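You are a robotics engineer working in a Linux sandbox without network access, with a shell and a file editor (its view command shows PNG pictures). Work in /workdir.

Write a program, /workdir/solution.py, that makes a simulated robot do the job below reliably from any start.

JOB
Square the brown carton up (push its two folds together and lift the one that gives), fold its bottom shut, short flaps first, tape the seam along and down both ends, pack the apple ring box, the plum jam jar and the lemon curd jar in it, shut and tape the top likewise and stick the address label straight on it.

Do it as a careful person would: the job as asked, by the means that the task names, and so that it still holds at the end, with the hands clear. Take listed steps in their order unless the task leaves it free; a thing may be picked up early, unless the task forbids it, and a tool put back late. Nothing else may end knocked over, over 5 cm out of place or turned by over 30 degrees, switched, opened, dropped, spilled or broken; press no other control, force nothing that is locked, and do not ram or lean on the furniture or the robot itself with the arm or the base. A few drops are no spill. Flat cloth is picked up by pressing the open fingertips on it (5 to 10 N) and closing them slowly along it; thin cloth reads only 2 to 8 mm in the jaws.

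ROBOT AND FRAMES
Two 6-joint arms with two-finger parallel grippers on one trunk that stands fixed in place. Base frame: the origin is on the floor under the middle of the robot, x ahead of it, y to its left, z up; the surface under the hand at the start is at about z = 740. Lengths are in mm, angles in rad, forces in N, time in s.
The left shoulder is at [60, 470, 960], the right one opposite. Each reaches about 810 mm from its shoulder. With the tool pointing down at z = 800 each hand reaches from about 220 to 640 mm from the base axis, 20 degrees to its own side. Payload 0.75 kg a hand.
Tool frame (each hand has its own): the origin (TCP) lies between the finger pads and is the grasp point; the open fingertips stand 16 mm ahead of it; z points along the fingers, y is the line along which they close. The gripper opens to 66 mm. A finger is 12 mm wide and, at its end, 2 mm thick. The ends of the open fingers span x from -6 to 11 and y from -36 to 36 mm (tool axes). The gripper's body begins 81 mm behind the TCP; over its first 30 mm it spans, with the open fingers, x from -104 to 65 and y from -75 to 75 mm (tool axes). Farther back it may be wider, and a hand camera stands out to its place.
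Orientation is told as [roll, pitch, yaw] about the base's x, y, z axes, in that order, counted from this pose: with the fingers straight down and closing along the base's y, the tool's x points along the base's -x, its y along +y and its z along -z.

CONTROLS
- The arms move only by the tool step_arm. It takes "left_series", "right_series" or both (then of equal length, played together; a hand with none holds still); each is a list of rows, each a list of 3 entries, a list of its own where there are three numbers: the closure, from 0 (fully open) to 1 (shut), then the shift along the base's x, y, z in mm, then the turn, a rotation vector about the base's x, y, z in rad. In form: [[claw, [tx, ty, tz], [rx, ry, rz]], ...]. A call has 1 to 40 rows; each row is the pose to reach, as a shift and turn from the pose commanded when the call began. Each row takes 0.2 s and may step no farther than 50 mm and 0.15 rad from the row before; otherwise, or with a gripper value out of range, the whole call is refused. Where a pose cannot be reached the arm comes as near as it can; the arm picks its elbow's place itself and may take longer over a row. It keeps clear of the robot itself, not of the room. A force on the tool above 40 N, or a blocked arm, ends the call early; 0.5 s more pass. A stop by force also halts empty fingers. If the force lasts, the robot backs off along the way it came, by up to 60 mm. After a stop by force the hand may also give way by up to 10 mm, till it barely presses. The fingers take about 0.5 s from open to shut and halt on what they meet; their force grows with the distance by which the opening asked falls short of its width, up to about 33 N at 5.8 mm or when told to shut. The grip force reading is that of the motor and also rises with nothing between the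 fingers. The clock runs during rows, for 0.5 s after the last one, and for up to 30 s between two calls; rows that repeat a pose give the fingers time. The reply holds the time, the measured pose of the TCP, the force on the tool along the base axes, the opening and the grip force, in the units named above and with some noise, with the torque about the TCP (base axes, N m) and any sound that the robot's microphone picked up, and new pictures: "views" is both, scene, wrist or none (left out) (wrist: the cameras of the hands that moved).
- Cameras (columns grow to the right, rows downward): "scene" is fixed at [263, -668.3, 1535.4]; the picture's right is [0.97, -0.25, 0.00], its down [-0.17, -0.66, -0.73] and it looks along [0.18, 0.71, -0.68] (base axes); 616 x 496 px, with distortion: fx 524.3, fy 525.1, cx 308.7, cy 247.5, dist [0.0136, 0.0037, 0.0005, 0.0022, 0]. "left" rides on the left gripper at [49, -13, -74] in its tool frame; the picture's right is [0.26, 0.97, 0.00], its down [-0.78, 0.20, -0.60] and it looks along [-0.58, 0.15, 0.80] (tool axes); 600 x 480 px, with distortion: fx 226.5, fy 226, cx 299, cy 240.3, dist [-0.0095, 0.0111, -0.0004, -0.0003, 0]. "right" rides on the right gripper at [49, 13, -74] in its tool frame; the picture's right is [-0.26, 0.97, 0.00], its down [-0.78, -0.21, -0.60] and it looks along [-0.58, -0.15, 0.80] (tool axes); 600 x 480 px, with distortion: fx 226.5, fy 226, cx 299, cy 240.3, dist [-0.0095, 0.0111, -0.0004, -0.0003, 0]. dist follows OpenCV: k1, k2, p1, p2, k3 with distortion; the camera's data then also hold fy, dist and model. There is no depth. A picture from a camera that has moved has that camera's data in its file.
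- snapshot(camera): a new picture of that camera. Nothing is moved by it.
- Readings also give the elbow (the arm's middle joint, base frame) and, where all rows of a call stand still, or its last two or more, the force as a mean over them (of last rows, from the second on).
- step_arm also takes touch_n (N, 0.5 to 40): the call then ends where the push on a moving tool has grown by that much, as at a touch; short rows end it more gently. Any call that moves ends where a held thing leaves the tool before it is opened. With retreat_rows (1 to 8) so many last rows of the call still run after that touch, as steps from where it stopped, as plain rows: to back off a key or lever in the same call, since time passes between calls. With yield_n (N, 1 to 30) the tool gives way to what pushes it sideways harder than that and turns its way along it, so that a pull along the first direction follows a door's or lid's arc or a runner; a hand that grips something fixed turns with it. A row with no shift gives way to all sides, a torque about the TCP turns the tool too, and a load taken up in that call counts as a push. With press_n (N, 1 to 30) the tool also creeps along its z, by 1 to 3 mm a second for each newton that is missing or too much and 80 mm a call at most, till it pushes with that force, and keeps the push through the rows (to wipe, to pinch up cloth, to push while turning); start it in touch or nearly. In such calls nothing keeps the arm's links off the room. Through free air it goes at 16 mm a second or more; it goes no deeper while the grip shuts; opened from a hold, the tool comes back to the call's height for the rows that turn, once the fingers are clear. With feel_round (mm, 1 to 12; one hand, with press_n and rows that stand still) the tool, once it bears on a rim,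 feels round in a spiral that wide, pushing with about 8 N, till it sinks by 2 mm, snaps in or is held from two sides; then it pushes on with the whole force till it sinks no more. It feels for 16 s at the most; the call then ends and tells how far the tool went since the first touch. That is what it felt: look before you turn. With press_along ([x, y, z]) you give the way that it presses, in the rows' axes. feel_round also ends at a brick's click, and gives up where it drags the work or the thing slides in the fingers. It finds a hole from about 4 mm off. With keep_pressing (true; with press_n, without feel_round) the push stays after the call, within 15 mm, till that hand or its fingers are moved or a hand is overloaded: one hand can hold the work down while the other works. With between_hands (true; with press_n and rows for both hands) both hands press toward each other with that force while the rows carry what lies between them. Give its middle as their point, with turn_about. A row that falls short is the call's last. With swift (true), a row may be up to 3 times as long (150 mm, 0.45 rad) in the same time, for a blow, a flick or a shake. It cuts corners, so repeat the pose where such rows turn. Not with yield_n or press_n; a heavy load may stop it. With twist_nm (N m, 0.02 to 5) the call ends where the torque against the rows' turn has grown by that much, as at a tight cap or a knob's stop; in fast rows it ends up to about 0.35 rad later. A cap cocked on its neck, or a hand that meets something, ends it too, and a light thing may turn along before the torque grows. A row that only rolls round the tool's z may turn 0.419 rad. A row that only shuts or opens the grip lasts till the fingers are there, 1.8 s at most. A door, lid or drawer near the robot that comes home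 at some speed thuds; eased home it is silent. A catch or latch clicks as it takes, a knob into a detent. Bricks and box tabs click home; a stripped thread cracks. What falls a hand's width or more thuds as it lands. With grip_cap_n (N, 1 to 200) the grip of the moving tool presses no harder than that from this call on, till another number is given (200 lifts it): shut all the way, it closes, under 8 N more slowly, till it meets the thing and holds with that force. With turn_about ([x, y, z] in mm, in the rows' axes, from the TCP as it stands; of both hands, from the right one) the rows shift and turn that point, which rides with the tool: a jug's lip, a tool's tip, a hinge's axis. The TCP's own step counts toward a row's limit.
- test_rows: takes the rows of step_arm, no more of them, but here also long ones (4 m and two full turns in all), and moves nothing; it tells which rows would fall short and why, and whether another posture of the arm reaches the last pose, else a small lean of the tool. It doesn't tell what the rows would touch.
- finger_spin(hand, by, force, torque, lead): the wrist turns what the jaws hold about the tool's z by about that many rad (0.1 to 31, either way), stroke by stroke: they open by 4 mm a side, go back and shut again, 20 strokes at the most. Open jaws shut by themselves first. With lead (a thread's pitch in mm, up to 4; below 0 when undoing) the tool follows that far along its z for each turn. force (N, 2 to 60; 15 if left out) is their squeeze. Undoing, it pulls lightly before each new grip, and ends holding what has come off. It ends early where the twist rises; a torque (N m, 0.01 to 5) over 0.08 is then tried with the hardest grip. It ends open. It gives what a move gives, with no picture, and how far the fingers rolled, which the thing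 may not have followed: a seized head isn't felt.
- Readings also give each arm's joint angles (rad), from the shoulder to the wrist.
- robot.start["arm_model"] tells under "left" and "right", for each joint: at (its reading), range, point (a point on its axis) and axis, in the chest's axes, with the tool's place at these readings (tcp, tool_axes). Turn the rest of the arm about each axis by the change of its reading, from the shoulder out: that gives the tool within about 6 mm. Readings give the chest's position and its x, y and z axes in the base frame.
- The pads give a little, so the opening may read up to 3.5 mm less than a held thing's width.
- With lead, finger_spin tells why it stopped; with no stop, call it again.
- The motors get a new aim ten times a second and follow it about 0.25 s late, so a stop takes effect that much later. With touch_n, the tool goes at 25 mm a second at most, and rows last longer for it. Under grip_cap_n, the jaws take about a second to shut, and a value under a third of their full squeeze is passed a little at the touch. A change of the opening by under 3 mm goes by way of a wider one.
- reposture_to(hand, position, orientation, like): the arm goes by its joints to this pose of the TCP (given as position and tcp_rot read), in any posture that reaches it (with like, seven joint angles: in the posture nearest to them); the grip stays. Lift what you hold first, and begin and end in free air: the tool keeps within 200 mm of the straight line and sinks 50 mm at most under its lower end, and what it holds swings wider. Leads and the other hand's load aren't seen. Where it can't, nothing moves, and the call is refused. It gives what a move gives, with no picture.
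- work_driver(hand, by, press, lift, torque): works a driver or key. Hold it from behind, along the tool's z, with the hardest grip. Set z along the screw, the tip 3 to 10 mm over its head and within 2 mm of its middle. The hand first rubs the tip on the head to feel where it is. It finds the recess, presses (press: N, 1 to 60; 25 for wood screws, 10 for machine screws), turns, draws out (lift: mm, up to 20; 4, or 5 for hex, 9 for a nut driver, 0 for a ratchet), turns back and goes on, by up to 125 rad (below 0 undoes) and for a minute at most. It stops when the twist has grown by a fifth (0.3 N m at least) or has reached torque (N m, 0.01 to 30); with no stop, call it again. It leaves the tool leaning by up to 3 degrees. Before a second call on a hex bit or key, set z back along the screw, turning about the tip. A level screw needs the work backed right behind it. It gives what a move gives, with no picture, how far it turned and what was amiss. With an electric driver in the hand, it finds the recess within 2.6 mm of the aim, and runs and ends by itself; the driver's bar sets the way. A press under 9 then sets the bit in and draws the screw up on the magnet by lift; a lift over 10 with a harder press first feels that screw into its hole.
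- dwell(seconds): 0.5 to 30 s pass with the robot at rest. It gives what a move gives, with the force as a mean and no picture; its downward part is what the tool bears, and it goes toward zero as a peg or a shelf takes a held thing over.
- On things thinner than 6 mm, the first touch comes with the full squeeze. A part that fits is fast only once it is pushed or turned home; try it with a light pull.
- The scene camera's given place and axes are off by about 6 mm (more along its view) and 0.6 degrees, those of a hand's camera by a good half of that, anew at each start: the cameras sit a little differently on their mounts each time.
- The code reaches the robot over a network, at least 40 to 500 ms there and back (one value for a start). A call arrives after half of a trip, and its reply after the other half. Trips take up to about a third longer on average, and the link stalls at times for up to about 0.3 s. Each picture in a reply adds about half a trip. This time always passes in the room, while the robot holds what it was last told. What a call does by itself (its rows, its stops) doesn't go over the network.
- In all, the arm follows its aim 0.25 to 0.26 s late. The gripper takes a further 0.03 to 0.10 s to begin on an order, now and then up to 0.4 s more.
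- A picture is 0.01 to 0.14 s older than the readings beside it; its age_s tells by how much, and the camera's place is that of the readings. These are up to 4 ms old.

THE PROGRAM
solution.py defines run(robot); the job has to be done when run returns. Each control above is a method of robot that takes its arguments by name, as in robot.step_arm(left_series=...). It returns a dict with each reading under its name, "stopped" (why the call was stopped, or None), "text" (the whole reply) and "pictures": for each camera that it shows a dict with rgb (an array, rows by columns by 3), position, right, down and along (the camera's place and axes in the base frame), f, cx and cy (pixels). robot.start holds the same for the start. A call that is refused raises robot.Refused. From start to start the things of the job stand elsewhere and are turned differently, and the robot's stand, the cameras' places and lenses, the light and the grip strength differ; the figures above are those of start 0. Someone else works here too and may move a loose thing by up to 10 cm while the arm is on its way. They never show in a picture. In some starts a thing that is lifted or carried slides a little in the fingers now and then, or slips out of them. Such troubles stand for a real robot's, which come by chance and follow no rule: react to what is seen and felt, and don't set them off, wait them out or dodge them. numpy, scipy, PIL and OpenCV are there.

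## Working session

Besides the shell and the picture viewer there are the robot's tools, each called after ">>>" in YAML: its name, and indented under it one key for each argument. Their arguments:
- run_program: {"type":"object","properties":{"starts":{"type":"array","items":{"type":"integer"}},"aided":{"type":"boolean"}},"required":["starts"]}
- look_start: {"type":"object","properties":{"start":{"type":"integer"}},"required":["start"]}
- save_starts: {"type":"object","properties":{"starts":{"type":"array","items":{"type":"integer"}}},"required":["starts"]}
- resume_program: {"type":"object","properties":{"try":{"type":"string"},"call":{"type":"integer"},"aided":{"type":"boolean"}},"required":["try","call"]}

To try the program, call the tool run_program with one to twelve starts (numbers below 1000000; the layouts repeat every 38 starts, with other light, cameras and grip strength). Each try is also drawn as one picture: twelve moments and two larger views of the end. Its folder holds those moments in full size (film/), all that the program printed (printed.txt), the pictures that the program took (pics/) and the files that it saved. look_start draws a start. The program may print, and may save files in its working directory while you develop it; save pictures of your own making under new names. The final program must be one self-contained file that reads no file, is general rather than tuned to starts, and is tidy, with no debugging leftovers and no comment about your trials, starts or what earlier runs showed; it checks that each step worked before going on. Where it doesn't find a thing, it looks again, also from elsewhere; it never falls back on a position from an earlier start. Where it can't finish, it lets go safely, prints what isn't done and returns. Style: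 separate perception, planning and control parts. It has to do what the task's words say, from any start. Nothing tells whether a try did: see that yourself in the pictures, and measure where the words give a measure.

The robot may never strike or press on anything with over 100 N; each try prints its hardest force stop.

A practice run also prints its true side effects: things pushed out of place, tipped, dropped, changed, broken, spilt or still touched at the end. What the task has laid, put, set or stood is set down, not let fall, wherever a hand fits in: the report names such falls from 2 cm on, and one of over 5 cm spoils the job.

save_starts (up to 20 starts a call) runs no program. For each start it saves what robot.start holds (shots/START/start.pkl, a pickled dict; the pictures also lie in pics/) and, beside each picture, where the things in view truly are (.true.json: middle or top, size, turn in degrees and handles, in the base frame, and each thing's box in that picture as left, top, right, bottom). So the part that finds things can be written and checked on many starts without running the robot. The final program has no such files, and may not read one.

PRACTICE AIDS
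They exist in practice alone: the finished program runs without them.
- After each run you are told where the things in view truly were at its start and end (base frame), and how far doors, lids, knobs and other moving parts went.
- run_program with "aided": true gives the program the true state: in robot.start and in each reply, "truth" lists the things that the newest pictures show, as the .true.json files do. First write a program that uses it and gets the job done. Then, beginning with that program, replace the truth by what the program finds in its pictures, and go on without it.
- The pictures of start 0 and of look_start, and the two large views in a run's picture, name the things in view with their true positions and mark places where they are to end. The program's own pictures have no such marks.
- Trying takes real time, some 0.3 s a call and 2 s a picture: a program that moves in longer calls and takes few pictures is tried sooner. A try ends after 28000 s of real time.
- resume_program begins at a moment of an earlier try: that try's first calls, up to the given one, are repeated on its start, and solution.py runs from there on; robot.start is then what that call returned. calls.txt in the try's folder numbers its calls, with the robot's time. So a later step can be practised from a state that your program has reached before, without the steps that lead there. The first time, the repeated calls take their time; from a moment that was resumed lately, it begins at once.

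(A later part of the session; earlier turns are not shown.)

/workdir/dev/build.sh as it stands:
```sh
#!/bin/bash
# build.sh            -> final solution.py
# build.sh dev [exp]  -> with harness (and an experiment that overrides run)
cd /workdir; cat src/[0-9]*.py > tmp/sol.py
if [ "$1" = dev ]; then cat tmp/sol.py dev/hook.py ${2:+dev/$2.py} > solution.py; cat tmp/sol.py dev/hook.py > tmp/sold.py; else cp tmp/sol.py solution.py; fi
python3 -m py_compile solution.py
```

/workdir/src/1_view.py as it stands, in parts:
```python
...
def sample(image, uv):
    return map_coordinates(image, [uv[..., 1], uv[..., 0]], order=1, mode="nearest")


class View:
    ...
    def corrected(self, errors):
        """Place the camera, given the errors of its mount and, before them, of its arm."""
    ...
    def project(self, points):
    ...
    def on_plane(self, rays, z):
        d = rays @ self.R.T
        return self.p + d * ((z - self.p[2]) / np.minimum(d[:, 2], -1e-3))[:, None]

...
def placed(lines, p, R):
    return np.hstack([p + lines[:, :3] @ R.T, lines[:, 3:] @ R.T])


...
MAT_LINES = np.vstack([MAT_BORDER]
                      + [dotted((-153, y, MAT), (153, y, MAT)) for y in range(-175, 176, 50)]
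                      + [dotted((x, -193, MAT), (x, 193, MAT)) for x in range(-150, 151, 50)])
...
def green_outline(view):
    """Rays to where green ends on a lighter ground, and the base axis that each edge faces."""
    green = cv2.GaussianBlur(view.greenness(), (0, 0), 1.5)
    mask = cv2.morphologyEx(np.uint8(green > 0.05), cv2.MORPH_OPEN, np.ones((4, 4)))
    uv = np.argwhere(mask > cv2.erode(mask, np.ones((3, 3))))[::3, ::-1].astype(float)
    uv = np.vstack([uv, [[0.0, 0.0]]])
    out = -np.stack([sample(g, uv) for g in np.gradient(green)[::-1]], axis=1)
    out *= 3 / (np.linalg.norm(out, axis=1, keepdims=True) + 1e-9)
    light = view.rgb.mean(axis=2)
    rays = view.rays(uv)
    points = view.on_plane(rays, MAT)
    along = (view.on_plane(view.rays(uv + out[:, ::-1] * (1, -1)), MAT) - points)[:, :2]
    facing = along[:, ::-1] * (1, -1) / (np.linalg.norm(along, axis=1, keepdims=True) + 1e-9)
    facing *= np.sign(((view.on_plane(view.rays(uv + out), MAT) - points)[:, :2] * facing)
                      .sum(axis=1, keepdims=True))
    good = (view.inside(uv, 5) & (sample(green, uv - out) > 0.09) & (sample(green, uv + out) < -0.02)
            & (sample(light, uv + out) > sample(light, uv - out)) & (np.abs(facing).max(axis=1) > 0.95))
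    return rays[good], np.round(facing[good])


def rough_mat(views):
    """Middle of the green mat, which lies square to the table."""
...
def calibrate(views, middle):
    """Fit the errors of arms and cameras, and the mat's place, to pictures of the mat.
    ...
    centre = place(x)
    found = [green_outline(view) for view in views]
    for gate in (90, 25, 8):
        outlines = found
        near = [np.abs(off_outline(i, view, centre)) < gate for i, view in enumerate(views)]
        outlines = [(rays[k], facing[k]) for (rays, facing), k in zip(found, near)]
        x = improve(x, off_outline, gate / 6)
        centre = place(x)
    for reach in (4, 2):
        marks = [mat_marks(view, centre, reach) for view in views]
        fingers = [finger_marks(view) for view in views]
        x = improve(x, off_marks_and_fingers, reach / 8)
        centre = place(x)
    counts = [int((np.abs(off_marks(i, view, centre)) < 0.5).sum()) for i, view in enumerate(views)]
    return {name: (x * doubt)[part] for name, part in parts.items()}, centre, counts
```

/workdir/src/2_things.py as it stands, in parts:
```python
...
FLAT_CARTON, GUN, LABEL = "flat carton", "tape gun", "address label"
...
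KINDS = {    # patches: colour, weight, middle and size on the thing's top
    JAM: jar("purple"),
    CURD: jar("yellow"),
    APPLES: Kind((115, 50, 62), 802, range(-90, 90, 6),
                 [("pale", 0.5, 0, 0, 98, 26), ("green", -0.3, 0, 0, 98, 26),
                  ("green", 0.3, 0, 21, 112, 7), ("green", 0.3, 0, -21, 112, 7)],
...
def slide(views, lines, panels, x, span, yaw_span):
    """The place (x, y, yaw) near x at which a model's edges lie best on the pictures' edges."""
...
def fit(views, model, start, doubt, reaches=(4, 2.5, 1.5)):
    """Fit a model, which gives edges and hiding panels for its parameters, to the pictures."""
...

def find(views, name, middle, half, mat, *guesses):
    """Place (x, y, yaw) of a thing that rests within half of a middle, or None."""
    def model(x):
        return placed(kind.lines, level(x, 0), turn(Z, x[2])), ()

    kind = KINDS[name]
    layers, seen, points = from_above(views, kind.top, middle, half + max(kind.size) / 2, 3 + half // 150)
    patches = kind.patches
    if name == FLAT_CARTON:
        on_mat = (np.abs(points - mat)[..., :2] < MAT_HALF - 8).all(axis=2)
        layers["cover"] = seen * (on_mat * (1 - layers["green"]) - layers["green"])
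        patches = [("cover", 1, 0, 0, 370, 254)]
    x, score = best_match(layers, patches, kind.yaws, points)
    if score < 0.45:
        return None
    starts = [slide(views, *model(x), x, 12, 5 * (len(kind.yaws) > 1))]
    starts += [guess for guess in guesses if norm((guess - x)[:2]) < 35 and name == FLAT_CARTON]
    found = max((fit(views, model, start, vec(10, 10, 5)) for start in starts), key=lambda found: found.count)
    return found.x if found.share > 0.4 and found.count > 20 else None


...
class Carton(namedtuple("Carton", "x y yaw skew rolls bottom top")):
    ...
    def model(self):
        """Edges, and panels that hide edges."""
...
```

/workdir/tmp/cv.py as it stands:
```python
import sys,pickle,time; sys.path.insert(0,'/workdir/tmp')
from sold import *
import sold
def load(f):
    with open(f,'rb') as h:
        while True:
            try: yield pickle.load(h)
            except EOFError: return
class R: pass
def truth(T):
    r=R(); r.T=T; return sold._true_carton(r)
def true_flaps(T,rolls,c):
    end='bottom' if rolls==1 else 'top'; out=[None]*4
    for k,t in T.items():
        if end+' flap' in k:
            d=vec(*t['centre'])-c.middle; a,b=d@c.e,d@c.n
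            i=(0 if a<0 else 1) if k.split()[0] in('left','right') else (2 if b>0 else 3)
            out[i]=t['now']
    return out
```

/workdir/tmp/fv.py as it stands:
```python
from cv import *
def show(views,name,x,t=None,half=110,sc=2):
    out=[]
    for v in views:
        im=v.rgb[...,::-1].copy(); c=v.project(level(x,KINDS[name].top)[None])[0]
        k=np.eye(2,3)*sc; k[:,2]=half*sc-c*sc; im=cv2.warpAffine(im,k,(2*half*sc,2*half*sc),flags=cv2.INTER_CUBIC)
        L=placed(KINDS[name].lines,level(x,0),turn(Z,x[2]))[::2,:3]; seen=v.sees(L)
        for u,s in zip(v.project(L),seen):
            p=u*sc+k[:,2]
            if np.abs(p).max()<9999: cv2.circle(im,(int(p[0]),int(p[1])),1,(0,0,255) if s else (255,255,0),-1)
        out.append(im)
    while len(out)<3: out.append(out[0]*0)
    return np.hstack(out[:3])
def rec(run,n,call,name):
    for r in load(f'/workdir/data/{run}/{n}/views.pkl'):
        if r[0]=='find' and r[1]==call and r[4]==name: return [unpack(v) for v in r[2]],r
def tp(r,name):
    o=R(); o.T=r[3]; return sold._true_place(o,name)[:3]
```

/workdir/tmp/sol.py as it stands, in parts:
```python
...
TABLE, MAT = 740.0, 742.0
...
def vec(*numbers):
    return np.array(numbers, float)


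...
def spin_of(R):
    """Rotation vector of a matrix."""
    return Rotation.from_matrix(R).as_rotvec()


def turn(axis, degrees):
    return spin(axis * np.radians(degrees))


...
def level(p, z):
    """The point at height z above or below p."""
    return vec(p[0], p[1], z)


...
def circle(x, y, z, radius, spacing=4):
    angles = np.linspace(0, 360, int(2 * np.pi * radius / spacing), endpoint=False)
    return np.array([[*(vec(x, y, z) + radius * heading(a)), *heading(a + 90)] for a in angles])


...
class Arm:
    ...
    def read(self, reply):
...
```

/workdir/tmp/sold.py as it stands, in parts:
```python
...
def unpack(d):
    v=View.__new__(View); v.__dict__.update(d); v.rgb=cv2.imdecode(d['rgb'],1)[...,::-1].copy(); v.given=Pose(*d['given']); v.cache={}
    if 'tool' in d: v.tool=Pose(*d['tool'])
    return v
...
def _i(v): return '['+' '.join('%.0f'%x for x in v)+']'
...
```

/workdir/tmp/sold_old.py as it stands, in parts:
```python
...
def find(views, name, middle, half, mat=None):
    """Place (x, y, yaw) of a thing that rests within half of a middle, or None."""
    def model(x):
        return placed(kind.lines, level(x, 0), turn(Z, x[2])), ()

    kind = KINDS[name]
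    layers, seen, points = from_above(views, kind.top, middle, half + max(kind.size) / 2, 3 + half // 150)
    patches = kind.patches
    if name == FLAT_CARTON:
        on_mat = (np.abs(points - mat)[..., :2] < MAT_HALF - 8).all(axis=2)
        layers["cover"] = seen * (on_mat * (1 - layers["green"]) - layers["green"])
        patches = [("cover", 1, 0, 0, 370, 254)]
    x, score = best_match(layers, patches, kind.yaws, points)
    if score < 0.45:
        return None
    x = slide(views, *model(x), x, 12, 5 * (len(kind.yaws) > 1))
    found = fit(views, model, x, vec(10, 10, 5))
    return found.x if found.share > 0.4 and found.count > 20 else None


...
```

```bash
cd /workdir/tmp; grep -n "DOUBT =" -A1 ../src/1_view.py; python3 - <<'E'
from fv import *
for n in 51,:
  for r in load(f'/workdir/data/068/{n}/views.pkl'):
    if r[0]=='find' and len(r[2])>5:
        V=[unpack(v) for v in r[2]]; mat=r[5][2]; v=[v for v in V if v.name=='scene'][0]; break
print(v.p-v.given.p,np.degrees(spin_of(v.R@v.given.R.T)))
im=cv2.resize(v.rgb[...,::-1],None,fx=2,fy=2,interpolation=cv2.INTER_CUBIC)
for u in v.project(sold.MAT_LINES[:,:3]+mat): cv2.circle(im,(int(u[0]*2),int(u[1]*2)),1,(0,0,255),-1)
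rays,facing=green_outline(v)
for u in v.project(v.on_plane(rays,MAT)): cv2.circle(im,(int(u[0]*2),int(u[1]*2)),2,(255,0,0),-1)
cv2.imwrite('o.png',im[330:,300:1100])
E
```

```text
124:ARM_DOUBT = np.r_[np.radians([1, 0.6, 0.6, 2.5, 2.5, 2.5]), [3] * 3, [2.5] * 3, np.radians([0.35] * 3)]
125:SCENE_DOUBT = np.r_[[6] * 3, np.radians([0.6] * 3)]
126-
[ 3.8 -1.  -4.7] [-0.7  0.2  0.4]
```

View /workdir/tmp/o.png

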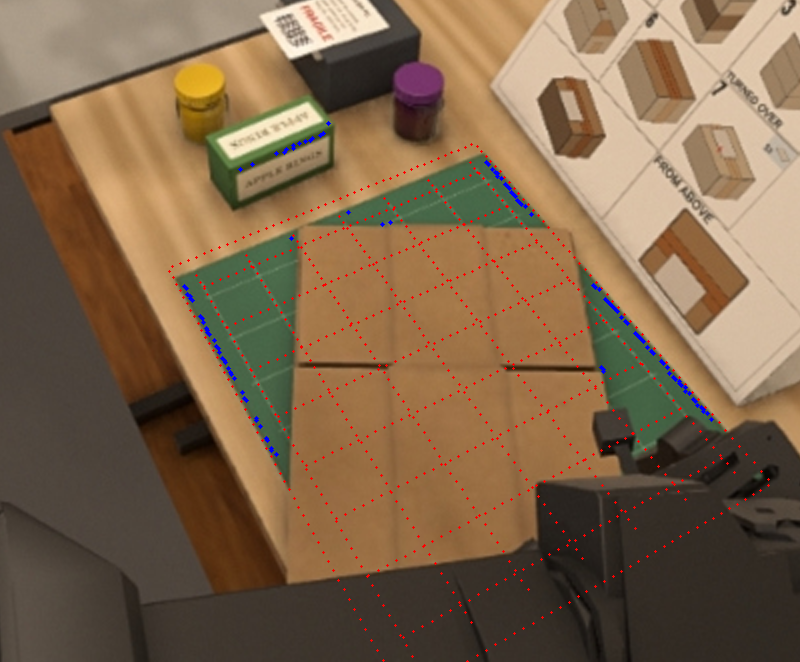

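```bash
cd /workdir && python3 - <<'E'
p='src/1_view.py'; s=open(p).read()
s=s.replace("(sample(green, uv - out) > 0.09) & (sample(green, uv + out) < -0.02)","(sample(green, uv - out) > 0.06) & (sample(green, uv + out) < -0.02)")
s=s.replace("for reach in (4, 2):","for reach in (7, 4, 2):")
open(p,'w').write(s)
p='src/2_things.py'; s=open(p).read()
s=s.replace("def find(views, name, middle, half, mat, *guesses):","def find(views, name, middle, half, mat):")
a=s.index("    starts = [slide("); b=s.index("    return found.x if found.share > 0.4 and")
s=s[:a]+'''    x = slide(views, *model(x), x, 12, 5 * (len(kind.yaws) > 1))
    found = fit(views, model, x, vec(10, 10, 5))
'''+s[b:]
open(p,'w').write(s)
E
dev/build.sh dev x3; cd tmp; cat > calt.py <<'E'
from fv import *
import glob
kind=KINDS[FLAT_CARTON]; model=lambda x:(placed(kind.lines,level(x,0),turn(Z,x[2])),())
for f in sys.argv[1:]:
  for r in load(f):
    if r[0]=='find' and len(r[2])>5: break
  V=[unpack(v) for v in r[2]]; m0=r[5][2]; t0=time.time()
  for v in V: v.corrected(np.zeros(15 if v.name in HANDS else 6))
  e,mat,c=calibrate(V,rough_mat([v for v in V if v.name=='scene']))
  x=find(V,FLAT_CARTON,mat,160,mat); S=[v for v in V if v.name=='scene']; a=fit(S,model,slide(S,*model(x),x,14,2),vec(10,10,5)).x
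  print(f.split('/')[-2],mat-m0,'sum',sum(c),'scene',[k for k,v in zip(c,V) if v.name=='scene'],a-x,[None if p is None else sold._i((p-tp(r,nm))[:2]) for nm in GOODS+(LABEL,) for p in [find(V,nm,mat+Y*330,230,mat)]],int(time.time()-t0))
E
ls ../data/068/*/views.pkl | xargs -P2 -n5 python3 calt.py; python3 - <<'E'
import pickle,numpy as np
P=np.array([pickle.load(open(f'/workdir/shots/{n}/start.pkl','rb'))['pictures']['scene']['position'] for n in range(38)]); print(*[tuple(map(int,p)) for p in P[np.argsort(P[:,1])]])
E
```

```text
40 [-0.1  0.1  0. ] sum 2792 scene [273] [ 2.4 -0.8 -0.2] ['[5 -0]', '[4 -1]', '[3 -1]', '[6 -1]'] 33
45 [ 0. -0.  0.] sum 2653 scene [224] [-3.1 -0.2 -0. ] ['[4 -1]', '[3 -3]', '[5 -2]', '[4 -1]'] 25
46 [-0.  0.  0.] sum 2772 scene [149] [ 0.3 -0.9 -0.1] ['[3 -2]', '[3 -3]', '[4 0]', '[3 -2]'] 38
51 [-0.1 -0.7  0. ] sum 2607 scene [208] [-0.5  0.5 -0.3] ['[-2 -1]', '[-4 -2]', '[-3 -2]', '[-2 -2]'] 30
57 [0. 0. 0.] sum 3069 scene [288] [ 3.4  0.5 -0.3] ['[-1 -3]', '[-1 -4]', '[-1 -3]', '[-1 -3]'] 32
61 [-0.  0.  0.] sum 2552 scene [234] [-0.   0.8 -0.2] ['[-4 3]', '[-5 2]', '[-5 2]', '[-5 2]'] 24
62 [0.1 0.1 0. ] sum 2734 scene [299] [ 0.6 -0.5 -0. ] ['[-7 0]', '[-8 -0]', '[-7 -1]', '[-8 0]'] 34
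66 [-0.3 -0.1  0. ] sum 3082 scene [175] [-1.4  0.3  0. ] ['[5 3]', '[5 5]', '[5 1]', '[5 2]'] 29
69 [-0.  0.  0.] sum 2866 scene [265] [ 0.1  0.5 -0.1] ['[7 -2]', '[7 -2]', '[8 -2]', '[7 -1]'] 30
(21, -1312, 1915) (-77, -1053, 2118) (210, -1011, 1762) (13, -1011, 1607) (24, -916, 1633) (127, -914, 1677) (369, -873, 1500) (148, -814, 1423) (278, -811, 1383) (172, -790, 1396) (305, -784, 1478) (262, -773, 1454) (216, -767, 1540) (37, -763, 1385) (338, -757, 1545) (169, -757, 1449) (157, -753, 1478) (356, -726, 1620) (225, -724, 1512) (141, -721, 1383) (25, -717, 1377) (198, -698, 1508) (322, -695, 1494) (-473, -694, 2108) (263, -668, 1535) (135, -661, 1614) (278, -590, 1565) (230, -563, 1567) (-294, -549, 1831) (262, -499, 1602) (55, 456, 1551) (460, 520, 1640) (330, 577, 1434) (326, 628, 1383) (161, 681, 1333) (191, 803, 1353) (71, 946, 1530) (255, 1271, 1775)Traceback (most recent call last):
  File "/workdir/tmp/calt.py", line 10, in <module>
    x=find(V,FLAT_CARTON,mat,160,mat); S=[v for v in V if v.name=='scene']; a=fit(S,model,slide(S,*model(x),x,14,2),vec(10,10,5)).x
                                                                                                   ~~~~~^^^
  File "/workdir/tmp/calt.py", line 3, in <lambda>
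    kind=KINDS[FLAT_CARTON]; model=lambda x:(placed(kind.lines,level(x,0),turn(Z,x[2])),())
                                                               ~~~~~^^^^^
  File "/workdir/tmp/sold.py", line 98, in level
    return vec(p[0], p[1], z)
               ~^^^
TypeError: 'NoneType' object is not subscriptable
```

```bash
cd /workdir/tmp; python3 - <<'E'
from fv import *
for r in load('../data/068/52/views.pkl'):
    if r[0]=='find' and len(r[2])>5: break
V=[unpack(v) for v in r[2]]; m0=r[5][2]
for v in V: v.corrected(np.zeros(15 if v.name in HANDS else 6))
m=rough_mat([v for v in V if v.name=='scene']); print(m,m0,W[14][1] if 0 else '')
for st in m,vec(380,-144,0),m0+(25,-25,0):
    for v in V: v.corrected(np.zeros(15 if v.name in HANDS else 6))
    e,mat,c=calibrate(V,st); print(mat,c,find(V,FLAT_CARTON,mat,160,mat))
E
```

```text
[ 632. -268.    0.] [ 395. -151.    0.] 
[ 621.  -321.1    0. ] [11, 1, 22, 9, 1, 19, 0, 31, 14, 22, 3, 10, 9, 3, 15, 13, 9] None
[ 394.9 -150.8    0. ] [297, 134, 0, 184, 172, 245, 19, 167, 176, 129, 193, 214, 330, 79, 6, 306, 142] [ 320.3 -182.7  -85.7]
[ 395.1 -151.     0. ] [298, 133, 0, 184, 172, 246, 19, 167, 175, 129, 192, 213, 330, 79, 5, 306, 142] [ 320.4 -182.9  -85.7]
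```

```bash
cd /workdir && ls && wc -l src/*.py && cat dev/x3.py && cat tmp/L && ls data/068 runs | head -40
```

```text
__pycache__
data
dev
pics
runs
shots
solution.py
src
start0
tmp
   215 src/0_geometry.py
   252 src/1_view.py
   357 src/2_things.py
    86 src/3_route.py
   383 src/4_plan.py
   290 src/5_control.py
   770 src/6_job.py
  2353 total
STOP=99
#!/bin/bash
# L run from-pattern : compact log
f=$(ls -d /workdir/runs/$1*/log.txt | head -1)
awk -v p="$2" 'p==""||$0~p{on=1} on' $f | sed -e ':a;N;$!ba;s/\n  *T / T/g' | sed -e 's/^  */ /; s/(np.float64([0-9.]*)//; s/(0, 0, 0, 0)/O/g; s/(90, 90, 90, 90)/S/g; s/ lw=\(8[7-9]\|9[0-3]\)\b//' | cut -c1-${W:-220}
data/068:
40
45
46
51
52
57
61
62
66
69

runs:
004_start0
005_start0
006_start0
007_start0
008_start0
009_start0
010_start0
010_start1
011_start0
011_start1
012_start0
013_start0
014_start0
015_start0
016_start0
017_start0
018_start0
019_start0
020_start0
021_start0
022_start0
023_start0
024_start0
025_start0
026_start0
027_start0
028_start0
```

```bash
cd /workdir && cat src/6_job.py
```

```text
# =============================================================================
# The job
# =============================================================================

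EVERY_WAY = np.ones(3)


def require(condition, complaint):
    if not condition:
        raise Trouble(complaint)


class Job:
    """The steps of the job, and the looks and moves that they share."""

    def __init__(self, robot):
        self.body = Body(robot)
        self.left, self.right = self.body.arms.values()
        self.scene = None
        self.in_hand = None    # the gun's pose in the right tool's frame, while it is held

    def steps(self):
        return [("find the things", self.survey),
                ("make room for the carton", self.make_room),
                ("square the carton up", self.square_up),
                ("stand the carton bottom up", self.roll),
                ("fold the bottom shut", self.fold_shut),
                ("tape the bottom", self.tape),
                ("lay the carton down", self.roll),
                ("stand the carton upright", self.roll),
                ("pack the goods", self.pack_goods),
                ("fold the top shut", self.fold_shut),
                ("tape the top", self.tape),
                ("stick the label on", self.stick_label)]

    # ---- looking ------------------------------------------------------------

    def travel(self, arm, pose, *without, **options):
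        self.body.travel(arm, pose, self.scene.solids(*without), **options)

    def space(self, arm, *without, closure=None):
        return self.body.space(arm, self.scene.solids(*without), closure)

    def pictures(self, *arms):
        return [self.body.snapshot(name) for name in ["scene"] + [arm.hand for arm in arms]]

    def rest(self, arm):
        """Bring a hand out of the way, to where its camera has the work in view."""
        side = -arm.chain.sign
        pose = viewpoint(vec(340, 290 if side > 0 else -430, 1090), vec(420, -115 + 170 * side, 800), 90 * side)
        self.travel(arm, pose, flipped=False, closure=0)

    def tour(self, arm, target, count, solids=None):
        """Pictures of a target from different sides."""
        solids = solids or self.scene.solids()
        options = [option for distance in (330, 400)
                   for option in viewpoints(self.body.space(arm, solids, 0), target, distance, (8, 25, 42))]
        for _, pose in varied(options, arm.goal, count) if options else ():
            try:
                self.body.travel(arm, pose, solids, False, 0)
            except Unreachable:
                continue
            yield self.body.snapshot(arm.hand)

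    def survey(self):
        """Calibrate the arms and cameras on the mat, and find the things round it."""
        mat = rough_mat([self.body.snapshot("scene")])
        if mat is None:
            mat = rough_mat(self.pictures(self.left, self.right))
        require(mat is not None, "the mat is not in view")
        self.scene = Scene(mat)
        unknown = [slab(0, 1000, -1200, 600, 830), slab(mat[0] + 200, 1000, mat[1] - 300, mat[1] + 300, 1005)]
        self.rest(self.right)
        views = []
        for count in (6, 4):
            for arm in self.left, self.right:
                views += self.tour(arm, level(mat, MAT), count, unknown)
                views += self.tour(arm, level(mat - Y * 340 * arm.chain.sign, 780), 1, unknown)
                self.rest(arm)
            views += self.pictures(self.left, self.right)
            errors, self.scene.mat, marks = calibrate(views, mat)
            good = [view.name for view, found in zip(views, marks) if found > 60]
            if min(good.count(hand) for hand in HANDS) >= 5:
                break
        else:
            raise Trouble("the cameras could not be calibrated")
        self.body.calibrate(errors)
        for name in (FLAT_CARTON, GUN, LABEL, *GOODS):
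            self.search(name, views)

    def search(self, name, views):
        """Find a thing anywhere on its part of the table, looking from more sides if need be."""
        side = {FLAT_CARTON: 0, GUN: -1}.get(name, 1)
        middle = self.scene.mat + Y * 330 * side
        place = find(views, name, middle, 230 if side > 0 else 160, self.scene.mat)
        if place is None:
            arm = self.left if side > 0 else self.right
            self.rest(self.body.other(arm))
            views = list(self.tour(arm, level(middle, 780), 3))
            self.rest(arm)
            place = find(views + self.pictures(), name, middle, 300, self.scene.mat)
        require(place is not None, f"the {name} is not to be seen")
        self.scene.places[name] = place

    def look_again(self, name, *arms):
        """Find a thing anew from where the hands are; tells how far it is from where it was."""
        before, views = self.scene.places[name], self.pictures(*arms)
        place = find(views, name, level(before, 0), 25, self.scene.mat)
        if place is None:
            self.search(name, views)
            return np.inf
        self.scene.places[name] = place
        turned = wrapped(place[2] - before[2], 180) if len(KINDS[name].yaws) > 1 else 0
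        return norm(np.r_[place[:2] - before[:2], turned])

    def look_at_carton(self, *arms, free=(), held=False):
        """Find the opened carton anew and tell how far it went; free hands may be moved for that.

        A carton that a hand holds cannot have gone far, so it keeps its place if it is hard to see.
        """
        before, views, best = self.scene.carton, self.pictures(*arms), (0, None)
        for span, arm in [(24, None), (45 if held else 120, None)] + [(120, arm) for arm in free]:
            if arm:
                views = list(self.tour(arm, before.middle, 2))
                self.rest(arm)
                views += self.pictures()
            carton, found = find_carton(views, before, span)
            best = max(best, (found.share * (found.count > 40), carton), key=lambda option: option[0])
            if best[0] > (0.5 if span < 40 else 0.46):
                break
        if best[0] > 0.41:
            self.scene.carton = best[1]
        else:
            require(held, "the carton is not to be seen as it should be")
        return norm(np.subtract(self.scene.carton[:3], before[:3]))

    # ---- moving the goods ---------------------------------------------------

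    def spaces(self, closure=0):
        return {arm.hand: self.space(arm, closure=closure) for arm in (self.left, self.right)}

    def pick(self, arm, name, toward, hold):
        """Take one of the goods up; False if it has to be planned anew."""
        place = self.scene.places[name]
        self.rest(self.body.other(arm))
        self.travel(arm, moved(grasp(name, place, toward, hold), Z * 70), flipped=False, closure=0, margin=20)
        if self.look_again(name, arm) > 12:
            return False
        place = self.scene.places[name]
        if name == APPLES:
            toward += wrapped(place[2] - toward, 180)
        pose = grasp(name, place, toward, hold)
        arm.go(moved(pose, Z * 30), step=14)
        arm.settle(1)
        arm.go(pose, step=6)
        arm.grip(1)
        thing = solid(name, place)
        along = [-32, 0, 32] if name == APPLES else [0]
        balls = [[*(thing.centre + thing.R[:, 0] * s - pose.p) @ pose.R, 44] for s in along]
        arm.carry(0.15, (thing.centre - pose.p) @ pose.R, balls, ZERO)
        arm.go(moved(grasp(name, place, toward, hold), Z * 30), step=8)
        if not 40 < arm.gap < 56:
            arm.let_go()
            arm.grip(0)
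            arm.shift(Z * 40)
            self.look_again(name, arm)
            return False
        del self.scene.places[name]
        return True

    def carry(self, arm, pose, height):
        """Carry what is held to a pose, in straight lines by way of a height if that can be done."""
        space = self.space(arm)
        for extra, drawn_in in itertools.product((0, 50), (0, 40, 80)):
            way = [Pose(level(p + unit(FLAT * (arm.chain.shoulder - p)) * drawn_in, height + extra), R)
                   for p, R in (arm.aim, pose)]
            if space.bend_for([arm.aim] + way + [pose], -30, [False]) is False and space.bend_for(way, 8, [False]) is False:
                return arm.go(*way, pose, step=20)
        return self.travel(arm, pose, flipped=False, margin=15)

    def move(self, plan):
        """Move one of the goods on the table, unless it is not where the plan takes it to be."""
        name, arm = plan.name, self.body.arms[plan.hand]
        if not self.pick(arm, name, plan.start_heading, plan.hold):
            return
        on_mat = (np.abs(plan.place - self.scene.mat)[:2] < MAT_HALF + 10).all()
        pose = moved(grasp(name, plan.place, plan.end_heading, plan.hold._replace(cant=0)), Z * 2 * on_mat)
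        self.carry(arm, moved(pose, Z * 25), 895)
        arm.settle(1.5, 1)
        arm.let_go()
        arm.go(pose, step=5)
        arm.grip(0)
        arm.shift(Z * 70, step=12)
        self.scene.places[name] = plan.place
        self.look_again(name, arm)
        self.rest(arm)

    def pack_goods(self):
        """Pack with the right hand; the left one brings what is beyond its reach."""
        scene = self.scene
        for attempt in range(20):
            waiting = [name for name in GOODS if name in scene.places]
            if not waiting:
                return
            self.centre_carton(30)
            spaces = self.spaces()
            ready = {name: grasp_headings(scene, spaces[RIGHT], name, scene.places[name], PACKING_HOLD)
                     for name in waiting}
            name = next((name for name in waiting if ready[name]), None)
            if name is None:
                waiting.sort(key=lambda name: norm(scene.places[name][:2] - (310, 60)))
                plan = (first_move(scene, spaces, [(plan_relay, name) for name in waiting])
                        or first_move(scene, spaces, [(plan_parking, name) for name in waiting]))
                require(plan, f"the {waiting[0]} is out of reach")
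                self.move(plan)
            elif self.pick(self.right, name, ready[name][0], PACKING_HOLD):
                second_jar = name != APPLES and not {JAM, CURD} & set(scene.places)
                self.put_in(name, -1 if name == APPLES else 1, -1 if second_jar else 1)
        raise Trouble("the goods could not be picked up")

    def put_in(self, name, end, side):
        """Set what the right hand holds down in the carton, toward an end and a side."""
        arm = self.right

        def over(inward, height):
            return in_carton(self.scene.carton, name, end, side, inward, height)

        self.carry(arm, over(20, 190), 1000)
        if self.look_at_carton(self.left, arm) > 1:
            arm.go(over(20, 190))
        arm.settle(1.5, 1)
        arm.go(over(12, 60), step=14)
        arm.go(over(0, 15), step=8)
        arm.let_go()
        arm.go(over(0, -2), step=4)
        arm.grip(0, hold=2, least=4)
        arm.go(over(4, 30), step=6)
        arm.go(over(19, 150), step=15)
        arm.shift(Z * 30)

    # ---- squaring -----------------------------------------------------------

    def make_room(self):
        """Move the goods that are in the way, and slide the flat carton to where both hands reach it."""
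        scene = self.scene
        for attempt in range(14):
            plan = plan_squaring(scene, self.spaces(0.4))
            require(plan, "there is no room to square the carton")
            if plan.hindering:
                choices = ([(plan_parking, name) for name in plan.hindering]
                           + [(plan_shunting, name) for name in GOODS if name not in plan.hindering])
                move = first_move(scene, self.spaces(), choices, plan.room)
                require(move, f"the {plan.hindering[0]} cannot be moved out of the way")
                self.move(move)
            elif plan.place is scene.places[FLAT_CARTON]:
                return
            else:
                self.slide_flat_carton(plan.place, plan.toward)
        raise Trouble("the flat carton is out of reach")

    def slide_flat_carton(self, goal, toward):
        """Press on the flat carton and draw it along, unless it is not where it was."""
        def on_top(place, height):
            return {hand: [pose] for hand, pose in on_flat_carton(place, height, toward).items()}

        body, start = self.body, self.scene.places[FLAT_CARTON]
        arms = [body.arms[hand] for hand in on_top(start, 0)]
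        self.rest(self.left)
        for arm in arms:
            self.travel(arm, *on_top(start, 60)[arm.hand], flipped=False, closure=len(arms) - 1, margin=15)
        if self.look_again(FLAT_CARTON, self.left, self.right) > 12:
            return
        start = self.scene.places[FLAT_CARTON]
        body.go(on_top(start, 8), step=15)
        body.go(on_top(start, 0), {arm.hand: -Z * 7 for arm in arms}, least=4)
        pushes = {arm.hand: unit_rows(on_top(goal, 0)[arm.hand][0].p - arm.aim.p) * 2.5 - Z * 7 for arm in arms}
        for share in (0.3, 0.6, 0.85, 1):
            body.go(on_top(start + (goal - start) * share, 0), pushes, step=6, least=3, learn=FLAT)
        body.go({arm.hand: [Pose(arm.pose.p - arm.trim, arm.aim.R)] for arm in arms},
                {arm.hand: ZERO for arm in arms}, least=3)
        body.go({arm.hand: [moved(arm.aim, Z * 60)] for arm in arms})
        self.scene.places[FLAT_CARTON] = goal
        for arm in arms:
            self.rest(arm)
        self.look_again(FLAT_CARTON, self.left, self.right)

    def square_up(self):
        """Open the flat carton past square, so that it springs back to it, and leave it on a short wall."""
        body, scene, left, right = self.body, self.scene, self.left, self.right

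        def squeeze(crease, u, opened, rocked, force, *tilts):
            *poses, line = squeezing(crease, u, opened, rocked, tilts)
            body.go({LEFT: poses[:1], RIGHT: poses[1:]}, {LEFT: line * force, RIGHT: -line * force}, step=10)

        for height, force in (0, 16), (1.5, 17), (-1.5, 18), (3, 19), (0, 20), (-3, 20):
            self.make_room()
            for arm, pose in zip((left, right), at_folds(scene.places[FLAT_CARTON], 16, 70)):
                self.travel(arm, pose, flipped=False, closure=0.4, margin=15)
            if self.look_again(FLAT_CARTON, left, right) > 8:
                continue
            place = scene.places[FLAT_CARTON]
            u = heading(place[2])
            crease = level(place, MAT) + u * 25
            self.lift_fold(place, 6.8 + height, force)
            squeeze(crease, u, 35, 3, 11, 15, 40)
            if 355 < norm(left.tip - right.tip) < 373:
                break
            body.go({LEFT: [at_folds(place, 3, 0)[0]], RIGHT: [at_folds(place, 2, 9)[1]]}, step=8)
            body.go({hand: [pose] for hand, pose in zip(HANDS, at_folds(place, 14, 10))},
                    {LEFT: ZERO, RIGHT: ZERO}, least=3)
            body.go({hand: [pose] for hand, pose in zip(HANDS, at_folds(place, 16, 70))})
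< truncated lines 314-470 >
...r_flap(carton, 0), -e * 10)], RIGHT: [moved(at_far_flap(carton, 0, 55), e * 12)]},
                step=8, learn=EVERY_WAY)
        for near, far, force in (0, 0, 0), (14, 12, 4), (30, 24, 4), (46, 32, 3.5), (60, 34, 2.5), (74, 32, 1.5):
            body.go({LEFT: [at_near_flap(carton, near)], RIGHT: [at_far_flap(carton, far, 55)]},
                    {LEFT: e * force - Z * 6 * sin(near), RIGHT: -e * force}, step=8, learn=EVERY_WAY * (near < 65))
        left.trim = left.trim * FLAT
        body.go({LEFT: [at_near_flap(carton, 95)], RIGHT: [at_far_flap(carton, 24, 55)]},
                {LEFT: -Z * 20, RIGHT: ZERO}, step=4)
        self.set_flaps({NEAR_FLAP: 103, FAR_FLAP: None})
        require(left.tip[2] < carton.rim[2] + 5, "the near flap is not down")
        right.shift(e * 18 + Z * 20, step=10)

    def fold_far_flap(self):
        """Fold the far flap with one right finger; the other one comes to rest on the near flap."""
        left, right = self.left, self.right
        self.look_at_carton(left, right, held=True)
        carton = self.scene.carton
        e = carton.e
        right.trim = ZERO
        for clear in 22, 10:
            right.go(moved(at_far_flap(carton, 14), e * clear), step=8, learn=EVERY_WAY)
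        for angle in 16, 30, 44, 58, 72, 84:
            right.go(at_far_flap(carton, angle), push=-3 * (e * cos(angle) + Z * sin(angle)),
                     step=8, learn=EVERY_WAY, most=12)
        right.trim = right.trim * FLAT
        right.go(at_far_flap(carton, 95), push=-Z * 18, step=4, least=3)
        self.set_flaps({FAR_FLAP: 103})
        require(right.tip[2] < carton.rim[2] + 5, "the far flap is not down")
        left.go(moved(left.aim, Z * 35 - e * 30), push=ZERO, step=8)
        left.shift(Z * 40 - e * 70)

    def fold_left_flap(self):
        """Push the left flap over with one finger, which then stays on it, and draw the right hand out."""
        body, left, right = self.body, self.left, self.right

        def over(angle, radius):
            return at_left_flap(self.scene.carton, angle, radius)

        n = self.scene.carton.n
        self.travel(left, moved(over(0, 66), n * 30 + Z * 20), flipped=False, closure=0, margin=15)
        self.look_at_carton(left, right, held=True)
        left.go(moved(over(0, 66), n * 10), step=10, learn=EVERY_WAY)
        for angle in 2, 16, 32, 48, 62:
            if angle == 48:
                self.set_flaps({LEFT_FLAP: None})
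                self.look_at_carton(left, right, held=True)
            body.go({LEFT: [over(angle, 66 - angle / 12)], RIGHT: [right.aim]},
                    {LEFT: -n * 4 * cos(angle) - Z * 5, RIGHT: n * 2.5 * cos(angle) - Z * 18}, step=8)
            left.trim = np.clip(left.trim + 0.6 * left.miss(), -15, 15)
        require(norm(left.miss()) < 20, "the left flap does not fold")
        body.go({LEFT: [over(*stage) for stage in ((68, 60), (74, 59), (80, 58), (86, 57))],
                 RIGHT: [moved(right.aim, Z * up - n * back) for up, back in ((20, 15), (45, 19), (72, 22), (100, 25))]},
                {LEFT: -Z * 8, RIGHT: ZERO}, step=7)
        left.trim = left.trim * FLAT
        left.go(over(90, 57), push=-Z * 20, least=3)
        self.set_flaps({NEAR_FLAP: None, FAR_FLAP: None, LEFT_FLAP: 93})
        require(left.tip[2] < self.scene.carton.rim[2] + 45, "the left flap is not down")

    def fold_right_flap(self):
        right = self.right

        def over(angle, inward):
            c = self.scene.carton
            return tip(behind_flap(c.rim - c.n * (106 - inward), c.n, 66, angle), lean(c.n, 35))

        n = self.scene.carton.n
        self.travel(right, moved(over(0, 0), -n * 31 + Z * 4), flipped=False, closure=0.4)
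        self.look_at_carton(self.left, right, held=True)
        for stage in (0, 0), (15, 3), (30, 5), (45, 5), (60, 5):
            right.go(over(*stage), push=n * 3 - Z * 2, step=8, learn=EVERY_WAY, most=15)
        for angle in 75, 88:
            right.go(over(angle, 5), push=-Z * 6, step=8, learn=EVERY_WAY, most=15)
        require(right.tip[2] < self.scene.carton.rim[2] + 15, "the right flap is not down")
        self.set_flaps(dict(enumerate(SHUT)))

    def hand_over(self):
        """Put the left fingertips on both long flaps, near the robot, and free the right hand."""
        left, right = self.left, self.right
        self.look_at_carton(left, right, held=True)
        carton = self.scene.carton
        n, R = carton.n, lean(heading(carton.yaw - 35), 50)
        point = carton.rim - carton.e * 32 - n * 2 + Z * 8
        left.trim = ZERO
        left.go(moved(left.aim, Z * 75 + n * 25), push=ZERO, step=12)
        above = tip(point + n * 45 + Z * 85, R)
        left.go(steeper_between(left.aim, above), above)
        for aside, up in (28, 56), (12, 28), (0, 5):
            left.go(tip(point + n * aside + Z * up, R), push=-Z * 3, step=8, learn=EVERY_WAY)
        left.trim = left.trim * FLAT
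        left.go(tip(point - Z * 4, R), push=-Z * 22, least=3)
        right.go(moved(right.aim, Z * 80 - n * 40), push=ZERO, step=12)
        require(left.tip[2] < carton.rim[2] + 16, "the long flaps are not down")

    # ---- taping -------------------------------------------------------------

    def tape(self):
        self.take_gun()
        for attempt in range(3):
            if self.run_tape(attempt == 0):
                break
        else:
            raise Trouble("the tape does not run unbroken from end to end")
        self.left.go(moved(self.left.aim, vec(0, 60, 70)), push=ZERO)
        self.put_gun_back()
        self.rest(self.left)
        self.rest(self.right)
        self.look_at_carton(self.left, self.right)

    def take_gun(self):
        arm = self.right
        for attempt in range(5):
            pose = at_gun(arm.chain, self.scene.places[GUN], inverse(GUN_GRIP))
            self.travel(arm, moved(pose, Z * 70), flipped=False, closure=0.3, margin=20)
            shifted = self.look_again(GUN, arm)
            pose = at_gun(arm.chain, self.scene.places[GUN], inverse(GUN_GRIP))
            if shifted > 12 or trace(arm.chain, [arm.aim, pose], False) is None:
                continue
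            arm.go(moved(pose, Z * 30), step=12, learn=EVERY_WAY)
            arm.go(pose, step=8)
            arm.settle(1)
            arm.grip(1)
            self.hold_gun(inverse(GUN_GRIP))
            arm.shift(Z * 25, step=6)
            if 15 < arm.gap < 30 and self.look_at_gun():
                return arm.shift(Z * 45, step=15)
            self.put_gun_back()
        raise Trouble("the tape gun could not be picked up")

    def hold_gun(self, in_hand):
        balls = np.array([(34, 10, 0, 58), (*ROLLER, 30), (100, -35, 0, 30), (-130, -16, 0, 22), (-90, -16, 0, 22)])
        balls[:, :3] = in_hand.p + balls[:, :3] @ in_hand.R.T
        self.in_hand = in_hand
        self.right.carry(0.3, in_hand.p + in_hand.R @ vec(30, -5, 0), balls, in_hand.p + in_hand.R @ ROLLER)

    def look_at_gun(self):
        """Measure how the gun sits in the hand; False if it is not to be seen there."""
        in_hand = find_gun_in_hand(self.body.snapshot(RIGHT), self.in_hand)
        if in_hand is not None:
            self.hold_gun(in_hand)
        return in_hand is not None

    def put_gun_back(self):
        arm = self.right
        self.look_at_gun()
        pose = at_gun(arm.chain, self.scene.places[GUN], self.in_hand)
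        if norm(arm.pose.p - pose.p) > 50:
            self.travel(arm, moved(pose, Z * 70), GUN, flipped=False)
        arm.go(moved(pose, Z * 20), step=15, learn=EVERY_WAY)
        arm.lower(pose)
        arm.grip(0.3)
        self.in_hand = None
        arm.shift(Z * 70, step=15)
        require(self.look_again(GUN, arm) < 30, "the tape gun is not back in its place")

    def roller_at(self, along, up, slant):
        """Pose that has the roller's axis that far along the seam and above it."""
        carton = self.scene.carton
        R = gun_axes(carton, slant)
        return compose(Pose(carton.rim + carton.e * along + Z * (2 + up) - R @ ROLLER, R), inverse(self.in_hand))

    def roll_to(self, along, up, slant, facing=None, force=0, drag=0, **options):
        """Move the roller, pressing on a face whose normal is that far from the upright."""
        arm, carton = self.right, self.scene.carton
        normal = ZERO if facing is None else carton.e * sin(facing) + Z * cos(facing)
        load = normal * force - np.cross(normal, carton.n) * drag
        across = gun_axes(carton, slant) @ unit(vec(36, 180, 0))
        give = 0.55 * load + 2.9 * across * (across @ load)
        arm.go(moved(self.roller_at(along, up, slant), -give), push=-load, **{"step": 5, **options})
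        miss = arm.miss()
        miss = miss - normal * (normal @ miss) if facing in (None, 0, 90, -90) else carton.n * (carton.n @ miss)
        arm.trim = np.clip(arm.trim + 0.7 * miss, -15, 15)

    def roll_along(self, start, end, facing, force):
        """Roll from one place (along, up, slant) to another; tells how many lengths of tape were heard."""
        heard = len(self.body.sounds)
        for place in np.linspace(start, end, 2 + int(norm(np.subtract(end, start)[:2]) / 9.5))[1:]:
            self.roll_to(*place, facing, force, 2)
        return self.body.sounds[heard:].count("rip")

    def step_aside(self):
        """Move the left fingertips from the seam to the left flap's crease."""
        left, carton = self.left, self.scene.carton
        aside = tip(carton.rim + carton.n * 62 - carton.e * 10 + Z * 2, lean(heading(carton.yaw - 75), 50))
        left.go(moved(left.aim, Z * 30), push=ZERO, least=2)
        left.trim = ZERO
        left.go(steeper_between(left.aim, moved(aside, Z * 35)), moved(aside, Z * 35), closure=1, step=15, learn=FLAT)
        left.go(aside, push=-Z * 18, step=8)

    def run_tape(self, left_on_seam):
        """Lay tape up the far wall, along the seam and down the near wall; True if it went on in one piece."""
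        arm, sounds, roll_to, roll_along = self.right, self.body.sounds, self.roll_to, self.roll_along
        self.travel(arm, self.roller_at(145, 30, 0), GUN, flipped=False, margin=20)
        require(self.look_at_gun(), "the tape gun is not in the hand")
        self.look_at_carton(self.left, arm, held=True)
        arm.go(self.roller_at(135, -50, 0), step=10, learn=EVERY_WAY)
        roll_to(126, -50, 0)
        roll_to(120.5, -50, 0, 90, 6, least=4, hold=3)
        roll_along((120.5, -50, 0), (120.5, -32, 0), 90, 6)
        sounds.clear()
        up_far_wall = roll_along((120.5, -32, 0), (120.5, -4, 0), 90, 6)
        roll_to(121, 8, 0, 90, 1, 2, least=3)
        roll_to(118, 24, -2, least=3)
        require(self.look_at_gun(), "the tape gun is not in the hand")
        roll_to(98, 22, -4, least=3)
        roll_to(98, 12, -4, 0, 10, least=3)
        at_far_end = roll_along((98, 12, -4), (56, 12, -6), 0, 10)
        if left_on_seam:
            require(at_far_end, "the tape does not stick")
            self.step_aside()
        roll_along((56, 12, -6), (-94, 12, -10), 0, 10)
        roll_to(-108, 13, -22, 0, 5, 2, least=3)
        roll_to(-130, 10, -42, least=3)
        roll_to(-132, -10, -58, least=3)
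        require(self.look_at_gun(), "the tape gun is not in the hand")
        roll_to(-120.5, -10, -58, -90, 6, 2, least=4)
        down_near_wall = roll_along((-120.5, -10, -58), (-120.5, -37, -59), -90, 6)
        whole = "snap" not in sounds
        down_near_wall += roll_along((-120.5, -37, -59), (-120.5, -56, -59), -90, 6)
        sounds.clear()
        for stage in (-120.5, -56, -50), (-120.5, -56, -44), (-121.5, -56, -38):
            if "snap" not in sounds:
                roll_to(*stage, -90, 6)
        roll_to(-145, -56, -46)
        arm.go(self.roller_at(-150, 50, -46), step=10)
        covered = seam_is_taped(self.pictures(self.left), self.scene.carton)
        return covered and whole and min(up_far_wall, down_near_wall) > 0

    # ---- labelling ----------------------------------------------------------

    def stick_label(self):
        body, scene, left, right = self.body, self.scene, self.left, self.right
        self.centre_carton(25)
        self.rest(right)
        for attempt in range(4):
            plan = plan_label(self.space(left, LABEL, closure=0.6), scene.places[LABEL])
            require(plan, "the label is out of reach")
            self.travel(left, label_way(scene.places[LABEL], *plan)[0], flipped=True, closure=0.6, margin=15)
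            if self.look_again(LABEL, right) < 8:
                break
        _, near, grip, *pulls = label_way(scene.places[LABEL], *plan)
        left.go(near, step=8)
        left.settle()
        left.go(grip, step=6)
        left.settle()
        left.grip(1)
        left.go(*pulls, step=6)

        def over(along, up):
            c = scene.carton
            return label_grip(c.rim + c.n * 41 + c.e * along + Z * (2 + up), c.e, 17, plan[1])

        self.travel(left, over(-28, 75), flipped=True)
        self.look_at_carton(right)
        left.go(over(-28, 70))
        left.settle(1)
        for stage in (-29, 50), (-34, 35), (-38, 20), (-40, 11):
            left.go(over(*stage), step=5, learn=EVERY_WAY)
        carton = scene.carton

        def dab(along, aside=0):
            pose = tip(carton.rim + carton.n * (41 + aside) + carton.e * along + Z * 2, lean(carton.n, 20))
            right.go(moved(pose, Z * 14), step=12, learn=FLAT)
            right.go(pose, push=-Z * 8, step=4, least=3)
            right.go(moved(pose, Z * 14), push=ZERO, least=2)

        self.travel(right, tip(carton.rim + carton.n * 41 + carton.e * 42 + Z * 40, lean(carton.n, 20)), closure=1)
        dab(42)
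        dab(10)
        left.grip(0.85, hold=3)
        left.shift(-carton.e * 8 + Z, -carton.e * 25 + Z * 5, step=4)
        left.shift(-carton.e * 5 + Z * 60 + carton.n * 50)
        self.rest(left)
        for along, aside in (-20, 0), (-48, 24), (-48, -24), (48, -24), (48, 24):
            dab(along, aside)
        right.shift(Z * 60)
        self.rest(right)

    def give_up(self):
        """Put down what is held and draw both hands back, as far as that can be done."""
        def lift(arm):
            arm.go(moved(arm.pose, Z * 60), push=ZERO, step=10)

        moves = [lambda: lift(self.right), lambda: lift(self.left), lambda: self.in_hand and self.put_gun_back(),
                 lambda: self.rest(self.right), lambda: self.rest(self.left)]
        for move in moves if self.scene else ():
            try:
                move()
            except (Trouble, self.body.robot.Refused):
                continue


def run(robot):
    job = Job(robot)
    steps = job.steps()
    for i, (_, step) in enumerate(steps):
        try:
            step()
        except (Trouble, robot.Refused) as trouble:
            print(f"Stopped: {trouble}. Not done: {', '.join(what for what, _ in steps[i:])}.")
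            return job.give_up()
    print("The carton is packed, taped and labelled.")
```

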